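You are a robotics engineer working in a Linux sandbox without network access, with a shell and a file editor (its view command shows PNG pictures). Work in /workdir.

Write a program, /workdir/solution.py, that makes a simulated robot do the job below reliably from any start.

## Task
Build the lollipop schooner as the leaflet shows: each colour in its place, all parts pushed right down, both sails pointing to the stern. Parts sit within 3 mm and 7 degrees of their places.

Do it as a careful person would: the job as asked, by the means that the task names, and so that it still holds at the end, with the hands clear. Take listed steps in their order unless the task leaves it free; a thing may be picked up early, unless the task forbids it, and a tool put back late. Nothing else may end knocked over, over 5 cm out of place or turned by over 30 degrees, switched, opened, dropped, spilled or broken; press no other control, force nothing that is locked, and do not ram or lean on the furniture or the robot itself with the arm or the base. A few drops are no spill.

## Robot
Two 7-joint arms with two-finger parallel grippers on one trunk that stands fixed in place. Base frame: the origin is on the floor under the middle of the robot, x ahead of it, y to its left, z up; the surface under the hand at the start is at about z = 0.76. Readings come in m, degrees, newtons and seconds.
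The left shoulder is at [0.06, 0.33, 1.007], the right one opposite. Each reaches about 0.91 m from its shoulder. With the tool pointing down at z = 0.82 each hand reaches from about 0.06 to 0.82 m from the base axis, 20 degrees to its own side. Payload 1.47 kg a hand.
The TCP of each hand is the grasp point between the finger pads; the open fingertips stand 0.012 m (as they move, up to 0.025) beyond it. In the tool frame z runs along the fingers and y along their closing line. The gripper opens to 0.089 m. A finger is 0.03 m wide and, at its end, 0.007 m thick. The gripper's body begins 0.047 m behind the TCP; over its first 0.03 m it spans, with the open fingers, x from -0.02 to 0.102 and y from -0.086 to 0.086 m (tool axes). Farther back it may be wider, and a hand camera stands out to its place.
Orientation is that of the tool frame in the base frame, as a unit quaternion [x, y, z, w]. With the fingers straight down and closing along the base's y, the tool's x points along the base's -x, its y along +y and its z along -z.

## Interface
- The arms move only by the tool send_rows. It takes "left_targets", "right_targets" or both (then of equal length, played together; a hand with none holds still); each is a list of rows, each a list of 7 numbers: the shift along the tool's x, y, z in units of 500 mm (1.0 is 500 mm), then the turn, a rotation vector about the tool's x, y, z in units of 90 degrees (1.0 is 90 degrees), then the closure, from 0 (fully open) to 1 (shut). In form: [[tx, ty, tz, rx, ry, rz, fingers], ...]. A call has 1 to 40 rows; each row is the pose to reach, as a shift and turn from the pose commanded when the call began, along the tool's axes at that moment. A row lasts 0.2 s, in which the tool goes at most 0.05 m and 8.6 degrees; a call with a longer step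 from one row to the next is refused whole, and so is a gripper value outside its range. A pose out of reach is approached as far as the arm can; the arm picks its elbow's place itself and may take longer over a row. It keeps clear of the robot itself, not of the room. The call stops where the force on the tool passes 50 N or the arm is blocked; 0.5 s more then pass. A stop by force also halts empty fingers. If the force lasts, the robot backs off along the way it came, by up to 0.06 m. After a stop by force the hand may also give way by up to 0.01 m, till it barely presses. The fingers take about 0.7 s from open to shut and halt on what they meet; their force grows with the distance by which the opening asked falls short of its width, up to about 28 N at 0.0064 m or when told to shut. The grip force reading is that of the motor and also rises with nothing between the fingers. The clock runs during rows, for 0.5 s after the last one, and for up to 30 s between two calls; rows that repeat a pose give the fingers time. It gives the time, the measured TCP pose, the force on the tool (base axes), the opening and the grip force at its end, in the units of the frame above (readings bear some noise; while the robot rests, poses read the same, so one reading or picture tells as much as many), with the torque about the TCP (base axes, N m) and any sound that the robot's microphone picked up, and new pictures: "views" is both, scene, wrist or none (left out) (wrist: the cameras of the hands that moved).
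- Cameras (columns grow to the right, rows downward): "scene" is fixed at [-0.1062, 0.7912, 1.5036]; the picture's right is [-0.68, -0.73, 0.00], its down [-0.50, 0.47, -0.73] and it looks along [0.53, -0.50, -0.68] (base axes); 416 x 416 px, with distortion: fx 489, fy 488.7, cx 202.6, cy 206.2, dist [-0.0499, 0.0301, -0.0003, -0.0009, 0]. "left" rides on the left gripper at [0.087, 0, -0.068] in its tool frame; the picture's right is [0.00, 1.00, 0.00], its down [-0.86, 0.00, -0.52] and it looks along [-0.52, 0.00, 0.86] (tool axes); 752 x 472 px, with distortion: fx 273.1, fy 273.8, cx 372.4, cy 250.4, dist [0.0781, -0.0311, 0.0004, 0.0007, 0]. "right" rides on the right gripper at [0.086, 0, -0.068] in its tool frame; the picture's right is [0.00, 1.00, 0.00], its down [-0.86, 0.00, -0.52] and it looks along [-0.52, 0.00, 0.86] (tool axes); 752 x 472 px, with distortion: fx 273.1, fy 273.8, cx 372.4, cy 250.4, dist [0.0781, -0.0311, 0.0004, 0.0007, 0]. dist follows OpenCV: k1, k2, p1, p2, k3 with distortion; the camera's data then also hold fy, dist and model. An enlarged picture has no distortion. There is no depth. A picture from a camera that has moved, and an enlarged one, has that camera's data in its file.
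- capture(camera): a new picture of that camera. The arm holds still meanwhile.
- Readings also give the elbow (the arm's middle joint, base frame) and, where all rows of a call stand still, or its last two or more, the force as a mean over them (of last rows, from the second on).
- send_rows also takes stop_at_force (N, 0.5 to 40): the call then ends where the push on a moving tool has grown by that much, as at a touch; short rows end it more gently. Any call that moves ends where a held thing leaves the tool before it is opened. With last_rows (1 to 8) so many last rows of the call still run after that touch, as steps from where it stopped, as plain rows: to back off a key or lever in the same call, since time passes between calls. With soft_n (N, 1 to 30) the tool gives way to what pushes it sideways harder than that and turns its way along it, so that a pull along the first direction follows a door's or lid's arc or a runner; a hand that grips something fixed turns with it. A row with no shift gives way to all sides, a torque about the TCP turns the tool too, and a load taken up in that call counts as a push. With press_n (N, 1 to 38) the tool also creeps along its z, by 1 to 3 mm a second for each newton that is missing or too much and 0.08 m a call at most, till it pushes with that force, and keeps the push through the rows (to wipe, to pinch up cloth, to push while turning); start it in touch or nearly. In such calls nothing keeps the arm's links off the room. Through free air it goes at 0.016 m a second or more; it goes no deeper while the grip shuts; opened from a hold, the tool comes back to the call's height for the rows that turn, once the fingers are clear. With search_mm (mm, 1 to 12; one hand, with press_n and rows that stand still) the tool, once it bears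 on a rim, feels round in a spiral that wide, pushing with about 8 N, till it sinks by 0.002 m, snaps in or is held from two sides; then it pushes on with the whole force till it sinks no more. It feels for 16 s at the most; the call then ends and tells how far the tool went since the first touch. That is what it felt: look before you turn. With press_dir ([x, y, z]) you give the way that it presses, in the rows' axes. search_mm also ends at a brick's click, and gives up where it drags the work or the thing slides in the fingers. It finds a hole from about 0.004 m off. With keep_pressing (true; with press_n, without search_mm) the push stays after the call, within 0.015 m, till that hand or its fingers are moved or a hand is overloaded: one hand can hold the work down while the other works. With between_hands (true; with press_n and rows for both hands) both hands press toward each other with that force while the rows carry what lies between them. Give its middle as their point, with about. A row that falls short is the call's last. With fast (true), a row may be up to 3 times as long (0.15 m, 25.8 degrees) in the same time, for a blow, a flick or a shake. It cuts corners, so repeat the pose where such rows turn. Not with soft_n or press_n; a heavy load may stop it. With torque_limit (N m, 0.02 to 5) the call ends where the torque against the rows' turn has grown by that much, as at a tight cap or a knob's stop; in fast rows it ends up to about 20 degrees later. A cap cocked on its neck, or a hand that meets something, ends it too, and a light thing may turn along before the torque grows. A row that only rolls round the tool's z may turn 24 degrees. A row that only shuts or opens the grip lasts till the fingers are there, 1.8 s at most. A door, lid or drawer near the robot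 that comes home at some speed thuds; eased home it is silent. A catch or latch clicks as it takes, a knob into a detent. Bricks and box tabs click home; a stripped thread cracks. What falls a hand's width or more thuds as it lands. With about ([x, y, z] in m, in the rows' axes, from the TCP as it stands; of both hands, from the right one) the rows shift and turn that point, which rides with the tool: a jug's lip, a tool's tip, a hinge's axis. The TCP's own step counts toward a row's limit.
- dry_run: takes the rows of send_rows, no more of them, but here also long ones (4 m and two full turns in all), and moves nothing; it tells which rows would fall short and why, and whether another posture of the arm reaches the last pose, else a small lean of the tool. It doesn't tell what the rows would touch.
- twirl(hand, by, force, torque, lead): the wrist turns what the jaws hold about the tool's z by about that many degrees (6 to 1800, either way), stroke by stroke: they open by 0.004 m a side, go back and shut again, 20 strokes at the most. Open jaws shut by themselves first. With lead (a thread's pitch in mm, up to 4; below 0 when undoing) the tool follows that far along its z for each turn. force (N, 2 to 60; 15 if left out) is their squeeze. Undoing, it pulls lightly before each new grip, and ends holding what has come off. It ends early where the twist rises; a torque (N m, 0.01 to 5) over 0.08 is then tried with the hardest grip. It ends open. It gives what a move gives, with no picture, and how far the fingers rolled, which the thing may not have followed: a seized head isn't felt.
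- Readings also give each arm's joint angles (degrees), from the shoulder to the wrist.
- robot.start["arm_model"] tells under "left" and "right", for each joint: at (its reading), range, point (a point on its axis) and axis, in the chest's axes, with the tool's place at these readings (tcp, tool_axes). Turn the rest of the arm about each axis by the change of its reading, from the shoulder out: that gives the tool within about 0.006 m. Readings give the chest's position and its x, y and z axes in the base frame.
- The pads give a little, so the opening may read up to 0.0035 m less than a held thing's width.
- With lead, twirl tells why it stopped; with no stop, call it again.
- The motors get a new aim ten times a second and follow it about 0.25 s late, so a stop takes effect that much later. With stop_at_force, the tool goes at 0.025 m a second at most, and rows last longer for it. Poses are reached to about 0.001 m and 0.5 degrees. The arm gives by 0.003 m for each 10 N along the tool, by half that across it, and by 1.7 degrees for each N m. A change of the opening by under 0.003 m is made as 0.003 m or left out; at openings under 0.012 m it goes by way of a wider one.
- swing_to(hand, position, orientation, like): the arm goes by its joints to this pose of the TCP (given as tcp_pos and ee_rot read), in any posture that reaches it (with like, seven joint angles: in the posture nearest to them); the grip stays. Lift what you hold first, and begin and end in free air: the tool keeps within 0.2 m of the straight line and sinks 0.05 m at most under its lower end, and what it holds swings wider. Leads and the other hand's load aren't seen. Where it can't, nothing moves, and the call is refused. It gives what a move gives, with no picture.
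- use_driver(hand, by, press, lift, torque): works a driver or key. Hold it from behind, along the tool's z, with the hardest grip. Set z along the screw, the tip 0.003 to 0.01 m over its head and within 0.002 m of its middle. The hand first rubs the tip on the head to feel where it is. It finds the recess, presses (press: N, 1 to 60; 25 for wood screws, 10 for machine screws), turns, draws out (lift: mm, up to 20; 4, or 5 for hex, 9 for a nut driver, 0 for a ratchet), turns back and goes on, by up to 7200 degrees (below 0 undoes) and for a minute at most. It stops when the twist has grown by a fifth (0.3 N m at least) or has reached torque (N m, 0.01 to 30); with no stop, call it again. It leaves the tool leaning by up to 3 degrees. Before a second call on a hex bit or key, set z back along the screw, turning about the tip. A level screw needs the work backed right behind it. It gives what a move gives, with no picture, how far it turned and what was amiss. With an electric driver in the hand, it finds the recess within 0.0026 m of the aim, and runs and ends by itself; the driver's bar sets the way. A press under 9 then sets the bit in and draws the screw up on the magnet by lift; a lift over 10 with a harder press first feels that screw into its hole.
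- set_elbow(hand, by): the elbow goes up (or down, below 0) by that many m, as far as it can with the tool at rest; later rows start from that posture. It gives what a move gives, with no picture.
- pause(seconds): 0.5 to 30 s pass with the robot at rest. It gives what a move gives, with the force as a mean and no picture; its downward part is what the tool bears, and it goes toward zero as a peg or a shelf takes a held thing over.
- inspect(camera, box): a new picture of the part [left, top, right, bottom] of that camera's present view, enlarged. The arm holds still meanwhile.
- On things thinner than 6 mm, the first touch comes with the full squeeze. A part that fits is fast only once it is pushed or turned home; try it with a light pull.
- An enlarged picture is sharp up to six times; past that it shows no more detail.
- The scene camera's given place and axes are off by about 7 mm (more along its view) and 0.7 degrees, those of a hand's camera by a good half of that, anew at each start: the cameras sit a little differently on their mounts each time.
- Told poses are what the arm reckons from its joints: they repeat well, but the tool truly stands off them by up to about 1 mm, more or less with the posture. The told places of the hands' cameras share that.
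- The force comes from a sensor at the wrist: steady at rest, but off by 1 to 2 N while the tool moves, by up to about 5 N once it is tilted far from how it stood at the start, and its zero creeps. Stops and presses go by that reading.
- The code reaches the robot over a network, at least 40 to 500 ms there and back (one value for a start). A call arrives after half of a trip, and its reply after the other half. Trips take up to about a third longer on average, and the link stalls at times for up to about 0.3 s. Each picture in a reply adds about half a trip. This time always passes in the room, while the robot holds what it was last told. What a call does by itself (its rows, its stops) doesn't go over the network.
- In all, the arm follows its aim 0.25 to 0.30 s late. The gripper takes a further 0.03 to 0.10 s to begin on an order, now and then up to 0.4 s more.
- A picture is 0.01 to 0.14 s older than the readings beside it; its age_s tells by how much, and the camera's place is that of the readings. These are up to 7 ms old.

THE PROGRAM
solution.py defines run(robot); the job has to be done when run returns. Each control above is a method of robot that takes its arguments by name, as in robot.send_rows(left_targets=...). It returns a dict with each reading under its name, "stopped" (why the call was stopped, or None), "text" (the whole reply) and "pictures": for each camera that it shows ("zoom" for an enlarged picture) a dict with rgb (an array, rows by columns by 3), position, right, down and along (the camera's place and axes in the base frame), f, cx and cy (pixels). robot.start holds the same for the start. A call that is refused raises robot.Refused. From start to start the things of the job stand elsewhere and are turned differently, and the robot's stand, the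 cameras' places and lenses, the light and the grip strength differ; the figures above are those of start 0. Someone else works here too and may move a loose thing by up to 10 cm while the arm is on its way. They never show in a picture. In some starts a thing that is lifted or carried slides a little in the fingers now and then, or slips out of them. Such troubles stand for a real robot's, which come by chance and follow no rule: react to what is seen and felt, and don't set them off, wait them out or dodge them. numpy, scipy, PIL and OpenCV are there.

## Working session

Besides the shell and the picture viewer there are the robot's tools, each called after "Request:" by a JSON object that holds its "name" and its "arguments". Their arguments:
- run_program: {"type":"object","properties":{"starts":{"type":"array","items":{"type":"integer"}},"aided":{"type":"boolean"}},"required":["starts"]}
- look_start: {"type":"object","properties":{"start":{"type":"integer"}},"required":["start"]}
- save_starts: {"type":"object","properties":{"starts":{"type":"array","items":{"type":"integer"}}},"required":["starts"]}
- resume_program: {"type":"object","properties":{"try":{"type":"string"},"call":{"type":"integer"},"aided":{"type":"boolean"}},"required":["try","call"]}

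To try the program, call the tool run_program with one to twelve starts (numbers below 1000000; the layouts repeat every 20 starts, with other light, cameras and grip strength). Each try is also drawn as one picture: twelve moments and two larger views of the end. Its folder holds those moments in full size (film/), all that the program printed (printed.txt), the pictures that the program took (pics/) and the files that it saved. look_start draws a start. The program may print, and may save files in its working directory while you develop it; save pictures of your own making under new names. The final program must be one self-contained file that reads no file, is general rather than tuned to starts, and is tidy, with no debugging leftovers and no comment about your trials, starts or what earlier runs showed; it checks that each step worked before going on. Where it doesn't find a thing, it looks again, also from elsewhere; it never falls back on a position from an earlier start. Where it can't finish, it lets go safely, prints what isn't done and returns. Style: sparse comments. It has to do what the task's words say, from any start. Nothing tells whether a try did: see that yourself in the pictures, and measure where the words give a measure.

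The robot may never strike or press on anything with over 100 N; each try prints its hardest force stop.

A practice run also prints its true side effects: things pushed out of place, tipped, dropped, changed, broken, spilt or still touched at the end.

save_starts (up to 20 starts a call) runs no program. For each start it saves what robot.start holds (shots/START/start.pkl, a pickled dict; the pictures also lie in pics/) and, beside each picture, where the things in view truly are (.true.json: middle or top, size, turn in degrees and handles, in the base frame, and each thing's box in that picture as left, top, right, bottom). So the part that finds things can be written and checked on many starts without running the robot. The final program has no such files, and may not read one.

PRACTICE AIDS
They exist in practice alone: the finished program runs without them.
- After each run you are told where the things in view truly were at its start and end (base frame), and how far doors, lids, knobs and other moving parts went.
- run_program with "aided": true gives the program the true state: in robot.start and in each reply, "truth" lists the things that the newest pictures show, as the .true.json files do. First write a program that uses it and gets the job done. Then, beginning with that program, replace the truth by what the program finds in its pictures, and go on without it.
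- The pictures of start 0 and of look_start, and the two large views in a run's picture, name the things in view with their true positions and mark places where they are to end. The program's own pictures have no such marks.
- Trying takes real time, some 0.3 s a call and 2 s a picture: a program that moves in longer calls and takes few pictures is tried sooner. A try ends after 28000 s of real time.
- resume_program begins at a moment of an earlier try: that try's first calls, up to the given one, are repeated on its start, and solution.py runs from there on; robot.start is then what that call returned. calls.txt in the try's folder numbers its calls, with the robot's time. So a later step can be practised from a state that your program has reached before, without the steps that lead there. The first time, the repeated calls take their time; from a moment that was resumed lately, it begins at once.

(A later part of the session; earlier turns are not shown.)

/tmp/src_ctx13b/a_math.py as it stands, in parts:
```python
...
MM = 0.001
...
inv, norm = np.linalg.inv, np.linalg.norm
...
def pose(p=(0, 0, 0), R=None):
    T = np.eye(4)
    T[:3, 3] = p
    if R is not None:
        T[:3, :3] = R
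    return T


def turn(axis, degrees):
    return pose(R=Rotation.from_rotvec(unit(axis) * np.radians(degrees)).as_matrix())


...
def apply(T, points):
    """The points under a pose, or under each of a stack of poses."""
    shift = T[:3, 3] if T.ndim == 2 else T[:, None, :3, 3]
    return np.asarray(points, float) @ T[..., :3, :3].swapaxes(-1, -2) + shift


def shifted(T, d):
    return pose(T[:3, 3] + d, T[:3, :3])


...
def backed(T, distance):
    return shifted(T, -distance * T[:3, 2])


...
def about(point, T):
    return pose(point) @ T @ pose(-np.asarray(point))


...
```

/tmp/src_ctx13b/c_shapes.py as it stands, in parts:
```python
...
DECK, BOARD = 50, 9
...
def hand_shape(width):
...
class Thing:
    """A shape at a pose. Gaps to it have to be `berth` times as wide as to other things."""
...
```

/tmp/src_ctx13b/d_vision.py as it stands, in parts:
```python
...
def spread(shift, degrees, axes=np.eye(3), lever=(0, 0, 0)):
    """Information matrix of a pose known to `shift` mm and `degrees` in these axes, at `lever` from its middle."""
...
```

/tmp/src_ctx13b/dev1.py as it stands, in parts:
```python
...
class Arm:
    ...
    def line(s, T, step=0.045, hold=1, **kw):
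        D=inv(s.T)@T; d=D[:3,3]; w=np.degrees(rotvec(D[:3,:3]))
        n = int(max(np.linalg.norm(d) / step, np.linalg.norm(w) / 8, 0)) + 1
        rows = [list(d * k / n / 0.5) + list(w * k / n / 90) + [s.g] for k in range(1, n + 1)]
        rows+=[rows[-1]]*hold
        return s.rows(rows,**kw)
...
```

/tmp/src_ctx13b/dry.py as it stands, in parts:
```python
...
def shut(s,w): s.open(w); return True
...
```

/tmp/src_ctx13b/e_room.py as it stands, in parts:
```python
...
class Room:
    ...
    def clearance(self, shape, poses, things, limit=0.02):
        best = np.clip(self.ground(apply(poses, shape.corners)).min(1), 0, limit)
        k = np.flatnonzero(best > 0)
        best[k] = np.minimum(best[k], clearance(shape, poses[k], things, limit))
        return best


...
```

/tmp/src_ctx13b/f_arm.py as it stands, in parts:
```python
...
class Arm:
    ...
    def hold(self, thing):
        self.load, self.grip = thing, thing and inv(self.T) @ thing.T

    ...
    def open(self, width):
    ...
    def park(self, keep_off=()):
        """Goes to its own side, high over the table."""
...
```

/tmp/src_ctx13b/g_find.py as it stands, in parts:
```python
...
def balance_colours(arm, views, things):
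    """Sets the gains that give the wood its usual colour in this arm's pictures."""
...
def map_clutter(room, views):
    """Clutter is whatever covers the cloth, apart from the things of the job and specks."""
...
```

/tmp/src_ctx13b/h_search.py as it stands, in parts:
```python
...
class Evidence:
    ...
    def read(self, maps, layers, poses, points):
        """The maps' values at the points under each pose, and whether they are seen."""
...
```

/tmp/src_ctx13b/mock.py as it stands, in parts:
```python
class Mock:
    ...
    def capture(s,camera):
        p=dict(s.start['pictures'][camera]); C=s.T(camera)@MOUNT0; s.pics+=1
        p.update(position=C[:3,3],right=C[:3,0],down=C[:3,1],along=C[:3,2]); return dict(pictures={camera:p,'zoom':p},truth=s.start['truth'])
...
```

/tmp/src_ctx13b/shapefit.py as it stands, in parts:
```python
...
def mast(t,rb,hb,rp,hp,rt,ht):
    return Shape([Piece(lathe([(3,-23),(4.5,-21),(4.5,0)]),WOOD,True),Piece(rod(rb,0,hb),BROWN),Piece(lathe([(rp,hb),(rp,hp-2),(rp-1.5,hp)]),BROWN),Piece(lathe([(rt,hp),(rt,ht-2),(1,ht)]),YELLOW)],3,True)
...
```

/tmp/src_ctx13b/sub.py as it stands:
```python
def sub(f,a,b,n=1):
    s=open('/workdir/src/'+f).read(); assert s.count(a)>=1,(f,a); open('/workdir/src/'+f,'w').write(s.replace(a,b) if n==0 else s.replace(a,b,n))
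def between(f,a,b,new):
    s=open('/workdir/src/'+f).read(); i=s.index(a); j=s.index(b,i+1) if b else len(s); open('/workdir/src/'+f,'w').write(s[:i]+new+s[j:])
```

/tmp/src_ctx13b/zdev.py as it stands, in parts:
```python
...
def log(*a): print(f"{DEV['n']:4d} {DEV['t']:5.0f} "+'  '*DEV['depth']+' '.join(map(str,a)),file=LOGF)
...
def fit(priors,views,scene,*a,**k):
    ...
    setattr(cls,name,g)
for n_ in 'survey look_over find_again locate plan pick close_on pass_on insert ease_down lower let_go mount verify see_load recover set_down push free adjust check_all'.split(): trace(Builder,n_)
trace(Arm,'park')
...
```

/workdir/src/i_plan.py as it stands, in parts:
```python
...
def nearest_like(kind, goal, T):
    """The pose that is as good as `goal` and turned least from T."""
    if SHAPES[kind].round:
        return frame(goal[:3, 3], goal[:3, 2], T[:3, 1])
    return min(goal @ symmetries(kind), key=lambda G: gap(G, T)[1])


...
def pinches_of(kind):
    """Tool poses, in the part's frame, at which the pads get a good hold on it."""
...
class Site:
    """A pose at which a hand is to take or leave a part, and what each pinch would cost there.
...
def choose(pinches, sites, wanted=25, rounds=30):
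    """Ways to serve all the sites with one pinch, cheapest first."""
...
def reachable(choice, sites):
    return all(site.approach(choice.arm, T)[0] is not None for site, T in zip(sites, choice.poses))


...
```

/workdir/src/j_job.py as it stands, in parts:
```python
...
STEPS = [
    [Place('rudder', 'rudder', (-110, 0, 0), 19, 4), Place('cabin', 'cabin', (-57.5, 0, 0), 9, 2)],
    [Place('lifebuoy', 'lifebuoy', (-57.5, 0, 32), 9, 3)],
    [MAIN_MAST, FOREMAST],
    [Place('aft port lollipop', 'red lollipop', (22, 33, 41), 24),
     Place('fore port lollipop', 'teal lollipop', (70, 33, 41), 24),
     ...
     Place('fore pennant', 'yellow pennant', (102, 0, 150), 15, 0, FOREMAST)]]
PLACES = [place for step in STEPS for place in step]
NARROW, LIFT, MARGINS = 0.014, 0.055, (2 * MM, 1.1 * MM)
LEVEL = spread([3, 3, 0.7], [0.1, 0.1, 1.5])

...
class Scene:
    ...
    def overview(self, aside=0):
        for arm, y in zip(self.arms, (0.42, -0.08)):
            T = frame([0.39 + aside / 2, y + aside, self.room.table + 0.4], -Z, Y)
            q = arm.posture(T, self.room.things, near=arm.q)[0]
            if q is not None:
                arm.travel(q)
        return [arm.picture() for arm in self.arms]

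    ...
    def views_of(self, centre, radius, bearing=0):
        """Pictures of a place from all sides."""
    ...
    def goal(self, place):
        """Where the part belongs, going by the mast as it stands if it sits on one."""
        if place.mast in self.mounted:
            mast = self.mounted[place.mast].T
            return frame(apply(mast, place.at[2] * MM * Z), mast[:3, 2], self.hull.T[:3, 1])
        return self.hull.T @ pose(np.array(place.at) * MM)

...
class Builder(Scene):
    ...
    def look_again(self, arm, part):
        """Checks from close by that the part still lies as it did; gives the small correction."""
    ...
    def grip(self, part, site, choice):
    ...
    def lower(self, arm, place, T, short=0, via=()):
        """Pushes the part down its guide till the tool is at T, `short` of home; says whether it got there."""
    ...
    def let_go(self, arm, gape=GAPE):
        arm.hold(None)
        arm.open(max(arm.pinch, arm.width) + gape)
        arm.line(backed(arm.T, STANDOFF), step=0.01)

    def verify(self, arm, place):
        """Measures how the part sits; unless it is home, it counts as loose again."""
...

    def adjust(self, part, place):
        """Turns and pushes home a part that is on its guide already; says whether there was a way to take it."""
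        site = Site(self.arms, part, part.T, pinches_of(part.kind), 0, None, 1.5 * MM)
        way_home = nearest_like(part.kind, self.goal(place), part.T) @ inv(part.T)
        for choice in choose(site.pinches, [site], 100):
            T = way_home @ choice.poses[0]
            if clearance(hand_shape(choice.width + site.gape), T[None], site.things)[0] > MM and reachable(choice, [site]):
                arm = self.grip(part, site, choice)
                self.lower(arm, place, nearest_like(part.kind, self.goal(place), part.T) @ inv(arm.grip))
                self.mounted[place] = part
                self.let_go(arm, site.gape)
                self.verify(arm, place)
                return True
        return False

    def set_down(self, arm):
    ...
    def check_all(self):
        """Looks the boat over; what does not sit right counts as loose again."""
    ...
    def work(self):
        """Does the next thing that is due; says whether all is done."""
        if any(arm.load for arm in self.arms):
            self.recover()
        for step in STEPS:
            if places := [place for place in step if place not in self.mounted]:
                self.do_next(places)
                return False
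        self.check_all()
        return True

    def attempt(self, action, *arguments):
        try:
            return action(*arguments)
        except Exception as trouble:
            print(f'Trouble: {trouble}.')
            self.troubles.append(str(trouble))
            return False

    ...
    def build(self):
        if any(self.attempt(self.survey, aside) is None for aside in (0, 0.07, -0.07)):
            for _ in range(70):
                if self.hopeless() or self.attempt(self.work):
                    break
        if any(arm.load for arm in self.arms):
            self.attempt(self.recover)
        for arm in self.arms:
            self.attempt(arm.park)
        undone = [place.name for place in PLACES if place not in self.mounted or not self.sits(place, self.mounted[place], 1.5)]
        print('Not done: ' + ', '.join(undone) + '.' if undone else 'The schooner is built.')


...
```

```bash
cd /workdir && cp -r src /tmp/src_ctx14 && sed -n 1,175p src/i_plan.py; grep -n "^def fit" -A22 src/d_vision.py | head -60; grep -n "^def spread" -A10 src/*.py | head -14
```

```text
# ---------------------------------------------------------------- choosing how to hold a part

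# Closing direction; width, middle and reach of the faces gripped, and spacing of the pinches (mm); a cost.
PATCHES = {
    'rudder': [(Y, 14, (-6, 0, 8), 19, 3, 0), (Y, 6, (-29, 0, -24), 14, 3, 0.6),
               (X, 38, (-6, 0, 8), 8, 2, 0.3), (X, 24, (-29, 0, -30), 8, 2, 0)],
    'cabin': [(Y, 42, (0, 0, 24), 27, 4, 0), (X, 54, (0, 0, 24), 21, 4, 0.3)],
    'lifebuoy': [(level(a), 40, (0, 0, 0), 5, 3, 0) for a in range(0, 90, 15)] + [(Z, 12, (15, 0, 0), 6, 4, 1.5)],
    'mast': [(Y, 10, (0, 0, 97), 52, 6, 0), (Y, 16, (0, 0, 22), 22, 5, 0)],
    'lollipop': [(level(90, rise), 26, (0, 0, 0), 3, 3, rise / 40 - 1.5) for rise in (0, 25, 50)],
    'sail': [(Y, 3.4, (-40, 0, 42), 42, 6, 0), (Y, 18, (0, 0, 25), 25, 5, 0.3), (Z, 50, (0, 0, 25), 9, 3, 1.5)],
    'pennant': [(level(a), 14, (0, 0, 10), 10, 3, abs(a - 90) / 100) for a in (60, 90, 120)]
    + [(Y, 2, (-23, 0, 10), 16, 3, 0.8), (Z, 21, (0, 0, 10.5), 7, 3, 1)]}
GAPE, STANDOFF = 10 * MM, 0.055

Pinches = collections.namedtuple('Pinches', 'tools widths costs families')
Choice = collections.namedtuple('Choice', 'cost arm width tool poses')


def symmetries(kind):
    """The turns that leave the part looking the same."""
    count = 24 if SHAPES[kind].round else {'cabin': 2, 'lifebuoy': 4}.get(kind, 1)
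    turns = [turn(Z, 360 * k / count) for k in range(count)]
    return np.array(turns + [T @ turn(X, 180) for T in turns if kind == 'lifebuoy'])


def nearest_like(kind, goal, T):
    """The pose that is as good as `goal` and turned least from T."""
    if SHAPES[kind].round:
        return frame(goal[:3, 3], goal[:3, 2], T[:3, 1])
    return min(goal @ symmetries(kind), key=lambda G: gap(G, T)[1])


@functools.cache
def pinches_of(kind):
    """Tool poses, in the part's frame, at which the pads get a good hold on it."""
    def plane(half, spacing):
        count = int(half / spacing)
        return spacing * MM * np.mgrid[-count:count + 1, 0:1, -count:count + 1].reshape(3, -1).T

    shape, rows = SHAPES[kind], []
    surface = np.vstack([shape.skin[:, :3], shape.cloud])
    margin = (5 if shape.round else 1.5) * MM
    for number, (closing, width, middle, reach, spacing, cost) in enumerate(PATCHES[kind.split()[-1]]):
        base, width = frame(np.array(middle) * MM, X if closing[2] else -Z, closing), width * MM
        patch, spots = plane(reach, max(1, spacing - 3)), plane(1.2 * reach + 15, spacing) + MM * Z
        patch = patch[np.max([shape.distance(apply(base, patch + s * Y * width / 2), 0.01) for s in (-1, 1)], 0) < 0.35 * MM]
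        proud = apply(inv(base), surface)
        proud = proud[np.abs(np.abs(proud[:, 1]) - width / 2 - 0.0117) < 0.011] * [1, 0, 1]
        proud = proud[thin_out(proud, 1.5 * MM)]
        for degrees in range(0, 181 if shape.round and not closing[2] else 360, 15):
            R = turn(Y, degrees)
            inner, outer = (points @ R[:3, :3] - spots[:, None] for points in (patch, proud))
            clash = ((np.abs(outer[..., 0]) < 0.0155 + margin) & (outer[..., 2] < margin)).any(1)
            covered = (np.abs(inner[..., 0]) < 0.0138) & (np.abs(inner[..., 2] + 0.0195) < 0.018) & ~clash[:, None]
            for k in np.flatnonzero(covered.any(1)):
                points = inner[k, covered[k]]
                size, (x, _, z), contact = norm(points.std(0)) / MM, points.mean(0), apply(base, patch[covered[k]].mean(0))
                if size > 2.1 and z > -0.022 and (abs(x) < 0.005 or (abs(x) < 0.011 and z > -0.009)):
                    price = cost + 7 / size ** 2 + 15 * abs(x) - 1.5 * MM / z + 8 * norm(contact[:2])
                    rows += [(base @ R @ pose(spots[k] - tip_reach(width) * Z) @ turn(Z, flip), width, price,
                              (number, degrees, flip, contact[2] // 0.025)) for flip in (0, 180)]
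    tools, widths, costs, families = map(np.array, zip(*rows))
    return Pinches(tools, widths, costs, np.unique(families, axis=0, return_inverse=True)[1].ravel())


def pinch_of(arm):
    return Pinches(inv(arm.grip)[None], np.array([arm.pinch]), np.zeros(1), np.zeros(1, int))


def fingertips(width):
    return np.array(box((-0.0155, 0.0155), width / 2 * np.array([-1, -1, 1, 1]) + [-0.007, 0, 0, 0.007], (tip_reach(width),)))


class Site:
    """A pose at which a hand is to take or leave a part, and what each pinch would cost there.

    The part comes or goes over a vertical stretch `lift`, or more if clutter is near. It may be let go up to `slack` too high.
    """

    def __init__(self, arms, part, T, pinches, lift, slack=None, margin=2 * MM):
        self.arms, self.room, self.pinches, self.lift, self.margin = arms, arms[0].room, pinches, lift, margin
        while 0 < self.lift < 0.13 and self.room.clearance(part.shape, shifted(T, self.lift * Z)[None], [])[0] < 4 * MM:
            self.lift += 0.01
        self.gape = 5 * margin
        self.things = [t for t in self.room.things if t is not part]
        self.part, self.leaving = Thing(part.kind, T), slack is not None
        self.poses = poses = T @ symmetries(part.kind) @ pinches.tools[:, None]
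        tilt = angle(poses[..., :3, 2], -Z)
        cost = np.where(tilt < 100, (tilt / 65) ** 2, np.inf)
        for D in (inv(mishap) @ poses for mishap in self.room.mishaps):
            cost += 2.5 * np.exp(-(norm(D[..., :3, 3], axis=2) / 0.02) ** 2 - 4 * (4 - np.trace(D, 0, 2, 3)))
        relief = Relief(self.room, self.things, T[:3, 3], 0.26)
        for width in np.unique(pinches.widths):
            k = np.isfinite(cost) & (pinches.widths == width)[:, None]
            tips = np.vstack([fingertips(width), fingertips(width + self.gape)])
            short = np.maximum(0, 0.9 * margin - relief.height_over(apply(poses[k], tips)).min(1))
            cost[k] += np.where(short > (slack or 1.5 * MM), np.inf, 60 * short)
            poses[k] = moved(poses[k], short[:, None] * Z)
        k = np.isfinite(cost)
        keys = np.round(poses[k][:, :3, :3] * 20 + 0.123).reshape(-1, 9) @ 41.0 ** np.arange(9)
        self.rough, self.attitude = cost, np.full(cost.shape, -1)
        _, firsts, self.attitude[k] = np.unique(keys, return_index=True, return_inverse=True)
        self.strain = np.array([[0.4 * arm.chain.postures(P, 10)[1].min(initial=np.inf) for P in poses[k][firsts]] + [np.inf]
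                                for arm in arms])
        self.tried = np.zeros(self.strain.shape, bool)
        self.extra = np.full(cost.shape, np.nan)
        self.doubt = np.zeros((pinches.families.max() + 1, cost.shape[1]))

    def costs(self):
        extra = np.where(np.isnan(self.extra), self.doubt[self.pinches.families], self.extra)
        return self.rough + self.strain[:, self.attitude] + extra

    def crowding(self, poses, width):
        """What it costs that the hand comes near other things, shut and lifting or open and backing off."""
        shut, wide = hand_shape(round(width, 4)), hand_shape(round(width + self.gape, 4))
        stages = [(wide, -share * STANDOFF * poses[:, :3, 2], 1 + 3 * share) for share in (0, 0.35, 0.7, 1)]
        stages += [(shut, share * self.lift * Z, 1 + share) for share in (0, 0.3, 0.6, 1)]
        room, things = np.full(len(poses), 0.008), self.things + [self.arms[0].realm, self.arms[0].other.realm]
        for shape, shifts, need in stages:
            k = room >= self.margin
            P = moved(poses, shifts)[k]
            room[k] = np.minimum(room[k], self.room.clearance(shape, P, things, 0.008 * need) / need + 0.5 * MM)
        k = room >= self.margin
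        room[k] *= clearance(wide, poses[k], [self.part], 0.002) > 0.0003
        return np.where(room >= self.margin, 0.003 / np.maximum(room, self.margin) - 0.375, np.inf)

    def check(self, a, i, j):
        """The true costs of arms a with pinches i in their symmetric forms j."""
        new, attitudes = np.isnan(self.extra[i, j]), self.attitude[i, j]
        for width in np.unique(self.pinches.widths[i[new]]):
            k = new & (self.pinches.widths[i] == width)
            self.extra[i[k], j[k]] = extra = self.crowding(self.poses[i[k], j[k]], width)
            np.add.at(self.doubt, (self.pinches.families[i[k]], j[k]), np.where(np.isinf(extra), 0.1, 0.15))
        for k in np.flatnonzero(np.isfinite(self.extra[i, j])):
            key = a[k], attitudes[k]
            if not self.tried[key]:
                self.tried[key] = True
                self.strain[key] = 0.4 * self.approach(self.arms[a[k]], self.poses[i[k], j[k]])[1]
        return self.rough[i, j] + self.strain[a, attitudes] + self.extra[i, j]

    def approach(self, arm, T, near=None):
        """A posture from which the arm can do its straight moves round the tool pose T, and its cost."""
        stops = [backed(T, STANDOFF), T, shifted(T, self.lift * Z)]
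        first, *others = stops[::-1] if self.leaving else stops
        return arm.posture(first, self.things + [arm.foot, arm.other.realm], others, near)

    def shortfall(self, arm, T):
        """How far above the tool pose T the hand has to stop so as to touch nothing."""
        lifts = np.arange(0, 10, 0.25) * MM
        poses = np.array([shifted(T, lift * Z) for lift in lifts])
        over = Relief(self.room, self.things, T[:3, 3], 0.08).height_over(apply(poses, fingertips(arm.pinch))).min(1)
        return lifts[(over > 1.1 * MM) & (clearance(arm.hand().shape, poses, self.things) > 0.3 * MM)].min(initial=np.inf)

    def widest(self, arm):
        """How much the hand can open where it stands."""
        for gape in (GAPE, 0.7 * GAPE):
            if clearance(arm.hand(width=arm.pinch + gape).shape, arm.T[None], self.things)[0] > MM:
                return gape
        return self.gape

    def handy(self, arm):
        """For the one pinch that the arm has: the best posture to begin from."""
        j = np.flatnonzero(np.isfinite(self.costs()[0, 0]))
        costs = self.check(0 * j, 0 * j, j)
        options = [(cost, *self.approach(arm, self.poses[0, k], arm.q)) for cost, k in zip(costs, j) if np.isfinite(cost)]
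        return min(options, key=lambda o: o[0] + 0.3 * o[2], default=(0, None))[1]


def choose(pinches, sites, wanted=25, rounds=30):
    """Ways to serve all the sites with one pinch, cheapest first."""
    arms, found = sites[0].arms, []
    spent = np.zeros((len(arms), len(pinches.costs)))
178:def fit(priors, views, scene, ranges=(4, 2, 1), mounts=None, steady=False):
179-    """Moves the things (keys of `priors`) till their edges meet those in the views.
180-
181-    Unless `steady`, all views but the first may shift a little as well. So may the cameras on the arms in `mounts`.
182-    Outlines may look a little too wide or narrow. Sets each thing's count of search lines and the share that found support.
183-    """
184-    things, arms = list(priors), list(mounts or {})
185-    loose = [] if steady else list(views[1:])
186-    movers = things + loose
187-    slack = [spread(0.6, 0.08) if view.arm is views[0].arm else spread(1.5, 0.2) for view in loose]
188-    prior = block_diag(*priors.values(), *slack, *[mounts[arm] for arm in arms], np.eye(len(things)) / (0.25 * MM) ** 2)
189-    for i, thing in enumerate(things if len(views) == 1 else []):
190-        sight = unit(thing.middle - views[0].eye)
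191-        prior[6 * i:6 * i + 3, 6 * i:6 * i + 3] += np.outer(sight, sight) / (0.2 * MM) ** 2
192-    scene = things + [t for t in scene if t not in priors]
193-    total = np.zeros(len(prior))
194-    for span in ranges:
195-        rows = [(np.zeros((1, len(prior))), np.zeros((1, 3)), np.zeros((1, 3)), np.ones(1), np.full(1, -1))]
196-        for (v, view), (i, thing) in itertools.product(enumerate(views), enumerate(things)):
197-            points, normal, colours, outward = outline(thing, view, scene)
198-            if len(points) < 6:
199-                continue
200-            points = apply(thing.T, points)
src/d_vision.py:169:def spread(shift, degrees, axes=np.eye(3), lever=(0, 0, 0)):
src/d_vision.py-170-    """Information matrix of a pose known to `shift` mm and `degrees` in these axes, at `lever` from its middle."""
src/d_vision.py-171-    sigma = np.r_[np.broadcast_to(shift, 3) * MM, np.radians(np.broadcast_to(degrees, 3))]
src/d_vision.py-172-    A = np.eye(6)
src/d_vision.py-173-    A[:3, 3:] = np.cross(lever, np.eye(3))
src/d_vision.py-174-    A = np.kron(np.eye(2), axes[:3, :3].T) @ A
src/d_vision.py-175-    return A.T @ np.diag(sigma ** -2.0) @ A
src/d_vision.py-176-
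src/d_vision.py-177-
src/d_vision.py-178-def fit(priors, views, scene, ranges=(4, 2, 1), mounts=None, steady=False):
src/d_vision.py-179-    """Moves the things (keys of `priors`) till their edges meet those in the views.
```

```bash
cd /workdir && python3 - <<'E'
exec(open('/workdir/src/sub.py').read())
sub('j_job.py','''    def adjust(self, part, place):
        """Turns and pushes home a part that is on its guide already; says whether there was a way to take it."""
        site = Site(self.arms, part, part.T, pinches_of(part.kind), 0, None, 1.5 * MM)
        way_home = nearest_like(part.kind, self.goal(place), part.T) @ inv(part.T)
        for choice in choose(site.pinches, [site], 100):
            T = way_home @ choice.poses[0]
            if clearance(hand_shape(choice.width + site.gape), T[None], site.things)[0] > MM and reachable(choice, [site]):
                arm = self.grip(part, site, choice)
                self.lower(arm, place, nearest_like(part.kind, self.goal(place), part.T) @ inv(arm.grip))
                self.mounted[place] = part
                self.let_go(arm, site.gape)
                self.verify(arm, place)
                return True
        return False
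''','''    def grip_in_place(self, part, move):
        """Grips a part on the boat so that there is room to make the move with it; gives the arm and its gape, if any."""
        site = Site(self.arms, part, part.T, pinches_of(part.kind), 0, None, 1.5 * MM)
        for choice in choose(site.pinches, [site], 100):
            T = move @ choice.poses[0]
            if clearance(hand_shape(choice.width + site.gape), T[None], site.things)[0] > MM and reachable(choice, [site]):
                return self.grip(part, site, choice), site.gape
        return None, None

    def adjust(self, part, place):
        """Turns and pushes home a part that is on its guide already; says whether there was a way to take it."""
        arm, gape = self.grip_in_place(part, nearest_like(part.kind, self.goal(place), part.T) @ inv(part.T))
        if arm:
            self.lower(arm, place, nearest_like(part.kind, self.goal(place), part.T) @ inv(arm.grip))
            self.mounted[place] = part
            self.let_go(arm, gape)
            self.verify(arm, place)
        return arm is not None

    def rake(self, place):
        """How far the lean of its mast takes a pennant from its place."""
        cap = 10 * MM * Z
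        return (apply(self.mounted[place].T, cap) - apply(self.hull.T, np.array(place.at) * MM + cap)) * [1, 1, 0]

    def straighten(self, place):
        """Stands a mast upright by its pennant.

        Tipping it forward first brings its foot to the front of the socket, where the sail's weight cannot pull it over.
        """
        rake, forward = self.rake(place), MAST_PLAY * self.hull.T[:3, 0]
        part = self.mounted.pop(place)
        arm, gape = self.grip_in_place(part, pose(forward - rake))
        self.mounted[place] = part
        if arm:
            upright = shifted(arm.T, -rake)
            arm.hold(None)
            arm.line(shifted(upright, forward), step=0.002, stop_at_force=4)
            arm.line(upright, step=0.001, stop_at_force=4)
            for other, thing in self.mounted.items():
                if other.at[:2] == place.at[:2]:
                    thing.T = nearest_like(thing.kind, self.hull.T @ pose(np.array(other.at) * MM), thing.T)
            self.let_go(arm, gape)
''')
sub('j_job.py','''        self.check_all()
        return True
''','''        self.check_all()
        raked = [p for p in PENNANTS if self.tries['raked', p] < 3
                 and norm(self.rake(p)) > (1.5 + 0.6 * self.tries['raked', p]) * MM]
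        for place in raked:
            self.tries['raked', place] += 1
            self.straighten(place)
        return not raked
''')
sub('j_job.py','''PLACES = [place for step in STEPS for place in step]
NARROW, LIFT, MARGINS = 0.014, 0.055, (2 * MM, 1.1 * MM)
''','''PLACES, PENNANTS = [place for step in STEPS for place in step], STEPS[-1]
NARROW, LIFT, MARGINS, MAST_PLAY = 0.014, 0.055, (2 * MM, 1.1 * MM), 5.5 * MM
''')
sub('j_job.py','''        print('Not done: ' + ', '.join(undone) + '.' if undone else 'The schooner is built.')''',
'''        undone += [f'standing the {p.mast.name} upright' for p in PENNANTS if p in self.mounted and norm(self.rake(p)) > 3 * MM]
        print('Not done: ' + ', '.join(undone) + '.' if undone else 'The schooner is built.')''')
sub('zdev.py',"free adjust check_all","free adjust straighten check_all")
E
cat > hook.py <<'E'
def truth():
    d={}
    for c in ('scene','left','right'):
        for t in robot.capture(camera=c)['truth']: d.setdefault(t['name'],[]).append(t)
    return d
d=truth(); h=d['boat hull'][0]
H=pose([*h['centre'][:2],0.81])@turn(Z,h['yaw'])@pose([-0.025,0,0])
def show(tag):
    d={}; s=[]
    for t in robot.capture(camera='scene')['truth']: d.setdefault(t['name'],[]).append(t)
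    for n,x in (('blue pennant',-16.5),('white sail',-41.5),('yellow pennant',85.5),('red sail',70.5),('boat hull',25)):
        for t in d.get(n,[])[:1]:
            p=apply(inv(H),t['centre'])*1e3; s.append(f"{n[:4]} {p[0]-x:.1f},{p[1]:.1f} y{t['yaw']-h['yaw']:.0f}")
    log('TRUE',tag,'; '.join(s))
B.hull=Thing('hull',H); B.room.front=0.3
B.boards=[Thing('lollipop board',pose([0.506,-0.2,0.76+BOARD*MM])),Thing('rigging board',pose([0.504,0.468,0.76+BOARD*MM])@turn(Z,1))]
B.mounted={p:Thing(p.kind,H@pose(np.array(p.at)*MM)) for p in PLACES}
for p,t in B.mounted.items():
    if p.mast or p.kind=='mast': t.T=about(apply(H,[p.at[0]*MM,0,-0.01]),turn(H[:3,1],-1.2))@t.T
B.room.things=[B.hull,B.boards[1],*B.mounted.values()]
V=B.overview(0); fx=[B.hull,B.boards[1]]
for a in B.arms: balance_colours(a,V,fx)
map_clutter(B.room,V)
V+=B.views_of(B.boards[1].T[:3,3]+0.03*Z,0.165)
old=B.hull.T
for ranges in ((14,9,5,3,2,1.5),(3,2,1.5)):
    for v in V: v.T=v.tool@v.arm.mount
    fit({t:spread([30,30,0.2],[0.05,0.05,3]) for t in fx},V,B.room.things,ranges,{a:spread(5,0.4) for a in B.arms})
for t in B.mounted.values(): t.T=B.hull.T@inv(old)@t.T
for a in B.arms: balance_colours(a,V,fx)
map_clutter(B.room,V)
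_ca=B.check_all
def ca():
    _ca(); log('RAKE',[B.rake(p)@B.hull.T[:3,:3]*1e3 for p in PENNANTS]); show('check')
B.check_all=ca
_st=B.straighten
def st(p): _st(p); show('after')
B.straighten=st
show('start')
for _ in range(6):
    if B.attempt(B.work): break
for a in B.arms: a.park()
robot.pause(seconds=30); show('end')
E
./build.sh src/zdev.py; awk 'length>130' src/j_job.py
```

```text
(no output)
```

Request:
{"name": "resume_program", "arguments": {"try": "058_start235", "call": 458, "aided": true}}

```text
start 235: the program ran to its end; ended at 1035 s after 137 calls; force stops 0; side effects: none; picture: runs/061_start235/film.png
truly, at the start (base frame, m): boat hull middle [0.475, 0.145, 0.789], turned -95.0 degrees; mast middle [0.435, 0.488, 0.867], turned -88.0 degrees; red sail middle [0.583, 0.405, 0.817], turned -88.0 degrees; yellow pennant middle [0.544, 0.529, 0.779], turned -113.0 degrees; mast middle [0.438, 0.413, 0.867], turned -88.0 degrees; white sail middle [0.518, 0.413, 0.817], turned -88.0 degrees; blue pennant middle [0.415, 0.379, 0.779], turned -176.0 degrees; red lollipop middle [0.669, -0.127, 0.769], turned -155.0 degrees; teal lollipop middle [0.647, -0.189, 0.774], turned -86.0 degrees; teal lollipop middle [0.662, -0.309, 0.773], turned 130.0 degrees; red lollipop middle [0.52, -0.203, 0.778], turned -138.0 degrees; white cabin middle [0.526, -0.104, 0.786], turned 42.0 degrees; small lifebuoy middle [0.387, -0.157, 0.773], turned -30.0 degrees; red rudder middle [0.527, -0.263, 0.775], turned 25.0 degrees; rigging board middle [0.506, 0.47, 0.782], turned -88.0 degrees; striped menu card middle [0.744, 0.506, 0.802], turned -55.0 degrees
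truly, at the end (base frame, m): boat hull middle [0.474, 0.145, 0.789], turned -95.0 degrees; mast middle [0.468, 0.069, 0.881], turned -152.0 degrees; red sail middle [0.471, 0.101, 0.904], turned -95.0 degrees; yellow pennant middle [0.47, 0.086, 0.969], turned -96.0 degrees; mast middle [0.477, 0.171, 0.881], turned -129.0 degrees; white sail middle [0.48, 0.213, 0.904], turned -95.0 degrees; blue pennant middle [0.478, 0.188, 0.969], turned -94.0 degrees; red lollipop middle [0.437, 0.102, 0.825], turned -69.0 degrees; teal lollipop middle [0.503, 0.097, 0.825], turned 166.0 degrees; teal lollipop middle [0.443, 0.152, 0.825], turned 42.0 degrees; red lollipop middle [0.506, 0.145, 0.825], turned 129.0 degrees; white cabin middle [0.481, 0.228, 0.827], turned 85.0 degrees; small lifebuoy middle [0.481, 0.227, 0.842], turned 85.0 degrees; red rudder middle [0.486, 0.295, 0.799], turned -92.0 degrees; side plate middle [0.48, -0.59, 0.77], turned -90.0 degrees; rigging board middle [0.504, 0.468, 0.782], turned -89.0 degrees
calls 121 time 1004 real 228 cpu 32
```

```bash
cd /workdir && grep -v "check_all [a-z]* *[a-z]* sup" runs/061_start235/log.txt | cut -c1-220; grep "check_all .*\(pennant\|mast\|hull\)" runs/061_start235/log.txt | cut -c1-200
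```

```text
  15   817 fit1 <module> hull sup 0.81/499 moved[ 2.1  0.6 -0. ] 0.4deg err[2.1 0.6 0.5] tilt 0/0
  15   817 fit1 <module> rigging board sup 0.86/1454 moved[1.3 0.2 0. ] 0.3deg err[1.3 0.2 0.5] tilt 0/0
  15   817 fit2 <module> hull sup 0.81/502 moved[-0.1  0.1 -0. ] 0.0deg err[2.  0.7 0.5] tilt 0/0
  15   817 fit2 <module> rigging board sup 0.86/1452 moved[0. 0. 0.] 0.0deg err[1.4 0.2 0.5] tilt 0/0
  15   817 TRUE start blue -4.8,1.0 y0; whit -3.8,0.9 y0; yell -3.4,1.0 y0; red  -2.4,0.8 y0; boat -0.0,0.0 y0
  15   817 > check_all  
  15   817   > park right 
  16   821   < park True  cpu 0
  24   835 RAKE [array([-4.8,  0.7,  0. ]), array([-2.8,  0.2,  0. ])]
  24   835 TRUE check blue -4.8,1.0 y0; whit -3.8,0.9 y0; yell -3.4,1.0 y0; red  -2.4,0.8 y0; boat -0.0,0.0 y0
  24   835 > straighten  main pennant
  24   835   > park right 
  24   835   < park True  cpu 0
  28   846   fit17 look_again blue pennant sup 0.76/138 moved[ 0.2 -0.5  0.2] 2.8deg err[ 1.1 -0.3  0.7] tilt 5/5
  28   846   > close_on  left blue pennant  0.014
  30   850   < close_on True width 14.0 cpu 0
  32   854   > let_go  left 0.0075
  34   857 TRUE after blue -3.7,0.1 y0; whit -2.8,-0.0 y0; yell -4.4,0.9 y0; red  -3.4,0.7 y0; boat -0.0,0.0 y0
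  34   857 > straighten  fore pennant
  34   857   > park left 
  35   860   < park True  cpu 0
  41   870   fit18 look_again yellow pennant sup 0.71/158 moved[-2.8  2.2  1.1] 3.7deg err[-2.1  0.8  1.1] tilt 1/2
  41   870   > close_on  right yellow pennant  0.014
  43   875   < close_on True width 14.0 cpu 0
  45   878   > let_go  right 0.0075
  47   881 TRUE after blue -4.7,-0.0 y0; whit -3.8,-0.1 y0; yell -1.3,0.2 y-1; red  -1.3,-0.1 y0; boat -0.0,0.0 y0
  47   881 > check_all  
  47   881   > park right 
  51   888   < park True  cpu 0
  61   903 RAKE [array([-4.4, -0.1,  0. ]), array([-1.2, -0.8,  0. ])]
  61   903 TRUE check blue -4.7,-0.0 y0; whit -3.8,-0.1 y0; yell -1.3,0.2 y-1; red  -1.3,-0.1 y0; boat -0.0,0.0 y0
  61   903 > straighten  main pennant
  61   903   > park right 
  61   903   < park True  cpu 0
  65   914   fit33 look_again blue pennant sup 0.77/148 moved[ 0.9 -0.6  0.3] 1.1deg err[ 1.6 -0.8  0.4] tilt 5/6
  65   914   > close_on  left blue pennant  0.014
  67   918   < close_on True width 14.0 cpu 0
  69   922   > let_go  left 0.0075
  71   924 TRUE after blue -0.7,0.3 y1; whit -0.8,0.1 y0; yell -1.3,0.2 y-1; red  -1.3,-0.1 y0; boat -0.0,0.0 y0
  71   924 > check_all  
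  80   936 RAKE [array([-1. , -0.2,  0. ]), array([-2.1, -0.5,  0. ])]
  80   936 TRUE check blue -0.7,0.3 y1; whit -0.8,0.1 y0; yell -1.3,0.2 y-1; red  -1.3,-0.1 y0; boat -0.0,0.0 y0
  80   936 > straighten  fore pennant
  80   936   > park left 
  81   941   < park True  cpu 0
  86   947   fit48 look_again yellow pennant sup 0.71/170 moved[-1.8  1.5  0.7] 4.5deg err[-0.7  1.4  1.3] tilt 1/4
  86   947   > close_on  right yellow pennant  0.014
  88   952   < close_on True width 14.0 cpu 0
  90   956   > let_go  right 0.0075
  92   959 TRUE after blue -1.7,0.2 y1; whit -1.8,0.1 y0; yell -1.4,1.2 y-1; red  -1.4,0.8 y0; boat -0.0,0.0 y0
  92   959 > check_all  
  92   959   > park right 
  96   965   < park True  cpu 0
 107   984   > verify  left rudder
 115   993     fit63 verify rudder sup 0.75/412 moved[-1.7  1.1 -0.1] 3.0deg err[ 0.4 -0.9 -0.2] tilt 0/0
 115   993     fit63 verify hull sup 0.78/148 moved[-0.1  0.1 -1.1] 0.2deg err[ 1.8 -0.3 -0.6] tilt 0/0
 115   993   < verify None high 1.1 aside 1.0 twist 2.8 lean 0.1 cpu 1
 115   993 RAKE [array([-1.4, -0.2,  0. ]), array([-0.4, -0.8, -0. ])]
 115   993 TRUE check blue -1.7,0.2 y1; whit -1.8,0.1 y0; yell -1.4,1.2 y-1; red  -1.4,0.8 y0; boat -0.0,0.0 y0
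 115   993 > park left 
 116   996 < park True  cpu 0
 116   996 > park right 
 121  1004 < park True  cpu 0
 121  1004 TRUE end blue -1.7,0.2 y1; whit -1.8,0.1 y0; yell -1.4,1.2 y-1; red  -1.4,0.8 y0; boat -0.0,0.0 y0
 121  1004 END real 228 cpu 32
  24   835   fit3 check_all hull sup 0.83/563 moved[-0.8 -0.8  0.1] 0.1deg err[ 1.2 -0.1  0.6] tilt 0/0
  24   835   fit7 check_all mast sup 0.75/127 moved[0.3 0.2 0.1] 2.2deg err[ 0.7 -0.2  0.2] tilt 1/2
  24   835   fit8 check_all mast sup 0.79/163 moved[-0.4 -0.1  0.3] 0.8deg err[ 0.7 -0.1  0.5] tilt 1/1
  24   835   fit15 check_all blue pennant sup 0.80/251 moved[ 1.1  1.2 -0.7] 3.4deg err[1.  0.2 0.4] tilt 4/5
  24   835   fit16 check_all yellow pennant sup 0.85/283 moved[ 0.1 -0.8 -0.3] 1.8deg err[ 0.7 -0.4  0. ] tilt 3/2
  61   903   fit19 check_all hull sup 0.84/579 moved[ 0.  -0.1  0. ] 0.1deg err[ 1.2 -0.2  0.5] tilt 0/0
  61   903   fit23 check_all mast sup 0.68/102 moved[0.3 2.  0.6] 1.9deg err[ 0.5 -0.1  0.6] tilt 2/2
  61   903   fit24 check_all mast sup 0.78/137 moved[-0.4  0.5  0. ] 0.7deg err[ 0.6 -0.3  0.2] tilt 1/0
  61   903   fit31 check_all blue pennant sup 0.80/237 moved[ 0.2  4.4 -1.4] 4.6deg err[ 0.8 -0.2  0. ] tilt 5/6
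  61   903   fit32 check_all yellow pennant sup 0.79/331 moved[-0.4  1.2 -1. ] 4.1deg err[ 1.  -0.   0.6] tilt 4/4
  80   936   fit34 check_all hull sup 0.83/516 moved[-0.1 -1.   0.3] 0.0deg err[ 1.1 -1.1  0.8] tilt 0/0
  80   936   fit38 check_all mast sup 0.68/96 moved[0.2 0.9 0.3] 0.7deg err[ 0.3 -0.2  0.6] tilt 1/0
  80   936   fit39 check_all mast sup 0.79/147 moved[0.1 0.5 0.1] 1.2deg err[ 0.6 -0.8  0.5] tilt 1/1
  80   936   fit46 check_all yellow pennant sup 0.81/256 moved[ 0.2  0.9 -0.2] 1.7deg err[ 1.1 -0.2  0.6] tilt 5/4
  80   936   fit47 check_all blue pennant sup 0.81/230 moved[-0.2  1.  -1.2] 2.7deg err[ 0.2 -0.6  0.6] tilt 3/4
 104   977   fit49 check_all hull sup 0.82/609 moved[0.8 0.6 0.1] 0.1deg err[ 1.9 -0.5  0.6] tilt 0/0
 104   977   fit53 check_all mast sup 0.76/105 moved[-0.3 -0.4 -0.1] 0.6deg err[ 0.8 -0.9  0.3] tilt 1/1
 104   977   fit54 check_all mast sup 0.78/150 moved[-0.6  0.1  0.5] 1.3deg err[ 1.1 -1.   0.7] tilt 1/0
 104   977   fit61 check_all blue pennant sup 0.76/244 moved[ 0.   0.4 -0.3] 1.3deg err[ 1.1 -0.4  0.1] tilt 3/5
 104   977   fit62 check_all yellow pennant sup 0.82/276 moved[-0.4  0.4 -1.6] 4.6deg err[ 0.5 -1.1  0.1] tilt 4/4
```

```bash
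cd /workdir && python3 - <<'E'
s=open('hook.py').read()
s=s[:s.index('_ca=B.check_all')]
s+='''
B.check_all()
place=PENNANTS[0]; part=B.mounted[place]; start={p:t.T.copy() for p,t in B.mounted.items()}
fw=B.hull.T[:3,0]; side=B.hull.T[:3,1]; rake=B.rake(place); log('RAKE',rake@B.hull.T[:3,:3]*1e3)
nominal=B.hull.T@pose(np.array(place.at)*MM); foot=apply(B.hull.T,[0,0,-0.01])
first=None
for trial in range(16):
    v='ABCD'[trial%4]
    for p,t in B.mounted.items(): t.T=start[p].copy()
    if first is None:
        arm,gape=B.grip_in_place(part,pose(5.5*MM*fw-rake)); first=arm.T.copy(); grip=arm.grip.copy(); pinch=arm.pinch
        log('GRIP',(inv(nominal)@first)[:3,3]*1e3,np.round((inv(nominal)@first)[:3,:3],2).tolist())
    else:
        arm.line(first,step=0.008); arm.shut(pinch)
    arm.hold(None); U=shifted(arm.T,-rake)
    level_=about(apply(nominal,10*MM*Z),nominal[:3,:3]@start[place][:3,:3].T if 0 else pose(R=nominal[:3,:3]@start[place][:3,:3].T))
    if v=='A': tip,end=shifted(U,5.5*MM*fw),U
    if v=='B': tip,end=shifted(U,6*MM*fw),shifted(U,-0.8*MM*fw)
    if v=='C': U=about(apply(nominal,10*MM*Z),turn(side,4))@U; tip,end=shifted(U,6*MM*fw),shifted(U,-0.5*MM*fw)
    if v=='D': U=shifted(U,-0.7*MM*Z); tip,end=shifted(U,6*MM*fw),shifted(U,-0.8*MM*fw)
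    arm.line(tip,step=0.002,stop_at_force=4); f=arm.force.copy(); arm.line(end,step=0.001,stop_at_force=4); f2=arm.force.copy()
    arm.open(pinch+gape); arm.line(backed(arm.T,0.02),step=0.01); show(f'{v} F{f} {f2}')
    arm.line(end,step=0.008); arm.shut(pinch); arm.line(shifted(first,-1*MM*fw),step=0.002); arm.open(pinch+gape); arm.line(backed(first,0.02),step=0.01)
show('end')
'''
open('hook.py','w').write(s)
E
grep -n "^def about" -A5 src/a_math.py; grep -n "^def turn" -A4 src/a_math.py
```

```text
106:def about(point, T):
107-    return pose(point) @ T @ pose(-np.asarray(point))
108-
109-
110-def box(xs, ys, zs):
111-    return list(itertools.product(xs, ys, zs))
37:def turn(axis, degrees):
38-    return pose(R=Rotation.from_rotvec(unit(axis) * np.radians(degrees)).as_matrix())
39-
40-
41-def twist(v):
```

Request:
{"name": "resume_program", "arguments": {"try": "058_start235", "call": 458, "aided": true}}

```text
start 235: the program ran to its end; ended at 848 s after 34 calls; force stops 0; side effects: none; picture: runs/062_start235/film.png
truly, at the start (base frame, m): boat hull middle [0.475, 0.145, 0.789], turned -95.0 degrees; mast middle [0.435, 0.488, 0.867], turned -88.0 degrees; red sail middle [0.583, 0.405, 0.817], turned -88.0 degrees; yellow pennant middle [0.544, 0.529, 0.779], turned -113.0 degrees; mast middle [0.438, 0.413, 0.867], turned -88.0 degrees; white sail middle [0.518, 0.413, 0.817], turned -88.0 degrees; blue pennant middle [0.415, 0.379, 0.779], turned -176.0 degrees; red lollipop middle [0.669, -0.127, 0.769], turned -155.0 degrees; teal lollipop middle [0.647, -0.189, 0.774], turned -86.0 degrees; teal lollipop middle [0.662, -0.309, 0.773], turned 130.0 degrees; red lollipop middle [0.52, -0.203, 0.778], turned -138.0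 degrees; white cabin middle [0.526, -0.104, 0.786], turned 42.0 degrees; small lifebuoy middle [0.387, -0.157, 0.773], turned -30.0 degrees; red rudder middle [0.527, -0.263, 0.775], turned 25.0 degrees; rigging board middle [0.506, 0.47, 0.782], turned -88.0 degrees; striped menu card middle [0.744, 0.506, 0.802], turned -55.0 degrees
truly, at the end (base frame, m): boat hull middle [0.474, 0.145, 0.789], turned -95.0 degrees; mast middle [0.468, 0.07, 0.881], turned -151.0 degrees; red sail middle [0.471, 0.102, 0.904], turned -95.0 degrees; yellow pennant middle [0.47, 0.088, 0.97], turned -95.0 degrees; mast middle [0.477, 0.172, 0.881], turned -128.0 degrees; white sail middle [0.481, 0.215, 0.903], turned -95.0 degrees; blue pennant middle [0.479, 0.191, 0.969], turned -95.0 degrees; red lollipop middle [0.437, 0.102, 0.825], turned -69.0 degrees; teal lollipop middle [0.503, 0.097, 0.825], turned 166.0 degrees; teal lollipop middle [0.443, 0.152, 0.825], turned 42.0 degrees; red lollipop middle [0.506, 0.145, 0.825], turned 129.0 degrees; white cabin middle [0.481, 0.228, 0.827], turned 85.0 degrees; small lifebuoy middle [0.481, 0.228, 0.842], turned 85.0 degrees; red rudder middle [0.486, 0.295, 0.799], turned -92.0 degrees; schooner leaflet middle [0.77, 0.13, 0.893], turned -90.0 degrees; rigging board middle [0.504, 0.468, 0.782], turned -89.0 degrees
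(),B=B,robot=robot))
                                           ~~~~^^^^^^^^^^^^^^^^^^^^^^^^^^^^^^^^^^^^^^^^^^^^^^^^^^^^^^^^^^^^^^^^^
  File "<string>", line 42, in <module>
  File "solution.py", line 2350, in grip_in_place
    return self.grip(part, site, choice), site.gape
           ~~~~~~~~~^^^^^^^^^^^^^^^^^^^^
  File "solution.py", line 2167, in grip
    seen = self.look_again(arm, part) @ T
           ~~~~~~~~~~~~~~~^^^^^^^^^^^
  File "solution.py", line 2156, in look_again
    raise Trouble(f'the {part.kind} is not where it was')
<run_path>.Trouble: the blue pennant is not where it was

calls 29 time 848 real 78 cpu 13
```

```bash
cd /workdir && grep  "TRUE\|RAKE\|GRIP\|STOP\|Error\|SOUND" runs/062_start235/log.txt | cut -c1-220
```

```text
  25   838 RAKE [-5.   0.3  0. ]
```

```bash
cd /workdir && grep -v "check_all [a-z]* *[a-z]* sup" runs/062_start235/log.txt | cut -c1-200 | head -20;grep "check_all .*\(pennant\|mast\|hull\)" runs/062_start235/log.txt | cut -c1-200; ls runs/062_start235/ov; cp runs/062_start235/ov/*look_again.jpg v/a.jpg
```

```text
  16   821 fit1 <module> hull sup 0.81/614 moved[ 1.5  0.8 -0.1] 0.3deg err[1.5 0.8 0.4] tilt 0/0
  16   821 fit1 <module> rigging board sup 0.87/1448 moved[1.2 0.  0.1] 0.3deg err[1.2 0.  0.6] tilt 0/0
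  16   821 fit2 <module> hull sup 0.81/619 moved[-0.2  0.1 -0.1] 0.1deg err[1.3 0.8 0.4] tilt 0/0
  16   821 fit2 <module> rigging board sup 0.87/1452 moved[0.  0.  0.1] 0.0deg err[1.2 0.1 0.6] tilt 0/0
  16   821 > check_all  
  16   821   > park right 
  17   826   < park True  cpu 0
  25   838 RAKE [-5.   0.3  0. ]
  25   838 > park left 
  26   844 < park True  cpu 0
  29   848 fit17 look_again blue pennant sup 0.47/164 moved[-0.7  0.8 -0.3] 1.1deg err[0.1 0.1 0.8] tilt 3/5
  29   848 Traceback (most recent call last):
  File "solution.py", line 2687, in run
    if os.path.exists('/workdir/hook.py'): exec(open('/workdir/hook.py').read(),dict(globals(),B=B,robot=robot))
                                           ~~~~^^^^^^^^^^^^^^^^^^^^^^^^^^^^^^^^^^^^^^^^^^^^^^^^^^^^^^^^^^^^^^^^^
  File "<string>", line 42, in <module>
  File "solution.py", line 2350, in grip_in_place
    return self.grip(part, site, choice), site.gape
           ~~~~~~~~~^^^^^^^^^^^^^^^^^^^^
  File "solution.py", line 2167, in grip
  25   838   fit3 check_all hull sup 0.81/566 moved[-0.  -2.   0.4] 0.1deg err[ 1.2 -1.2  0.9] tilt 0/0
  25   838   fit7 check_all mast sup 0.76/101 moved[-0.6  0.2 -0. ] 1.3deg err[-0.2 -1.3  0.4] tilt 2/2
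  25   838   fit8 check_all mast sup 0.77/150 moved[-0.5  0.5  0.3] 0.4deg err[ 0.6 -0.6  0.7] tilt 1/1
  25   838   fit15 check_all blue pennant sup 0.78/214 moved[ 0.8  1.4 -0.4] 3.1deg err[ 0.7 -0.8  1.1] tilt 4/5
  25   838   fit16 check_all yellow pennant sup 0.83/283 moved[-0.1  0.1 -0.3] 1.9deg err[ 0.5 -0.7  0.2] tilt 3/2
001_<module>.jpg
002_<module>.jpg
003_check_all.jpg
004_check_all.jpg
005_check_all.jpg
006_check_all.jpg
007_check_all.jpg
008_check_all.jpg
009_check_all.jpg
010_check_all.jpg
011_check_all.jpg
012_check_all.jpg
013_check_all.jpg
014_check_all.jpg
015_check_all.jpg
016_check_all.jpg
017_look_again.jpg
```

View /workdir/v/a.jpg

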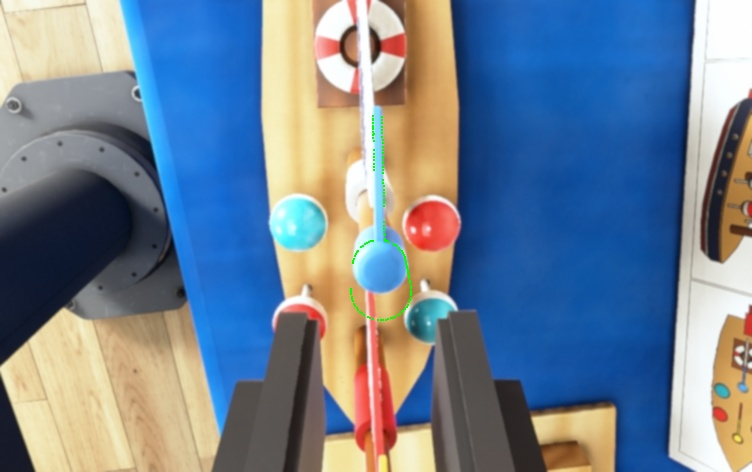

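```bash
cd /workdir && tail -6 runs/062_start235/calls.txt; ls runs/062_start235/pics | tail -4; cat runs/062_start235/pics/$(ls runs/062_start235/pics | grep zoom.json | tail -1) | tr -d ' \n' | cut -c1-900; echo; python3 - <<'E'
import cv2,glob,numpy as np
f=sorted(glob.glob('/workdir/runs/062_start235/pics/*zoom.png'))[-1]; print(f,cv2.imread(f).shape)
ims=[cv2.imread(g) for g in sorted(glob.glob('/workdir/runs/061_start235/ov/*look_again.jpg'))]
cv2.imwrite('/workdir/v/a.jpg',np.vstack([np.hstack(ims[:2]),np.hstack(ims[2:4])]))
E
```

```text
487 838.1 s swing_to
488 838.2 s capture
489 844.2 s swing_to
490 845.2 s send_rows
491 847.5 s swing_to
492 847.6 s inspect
537_left.json
537_left.png
541_zoom.json
541_zoom.png
{"position":[0.4768,0.2326,1.1266],"right":[0.9937,-0.1034,0.0438],"down":[-0.112,-0.9408,0.3197],"along":[0.0082,-0.3226,-0.9465],"f":601.5,"cx":374.1,"cy":244.1,"age_s":0.089}

/workdir/runs/062_start235/pics/541_zoom.png (472, 752, 3)
```

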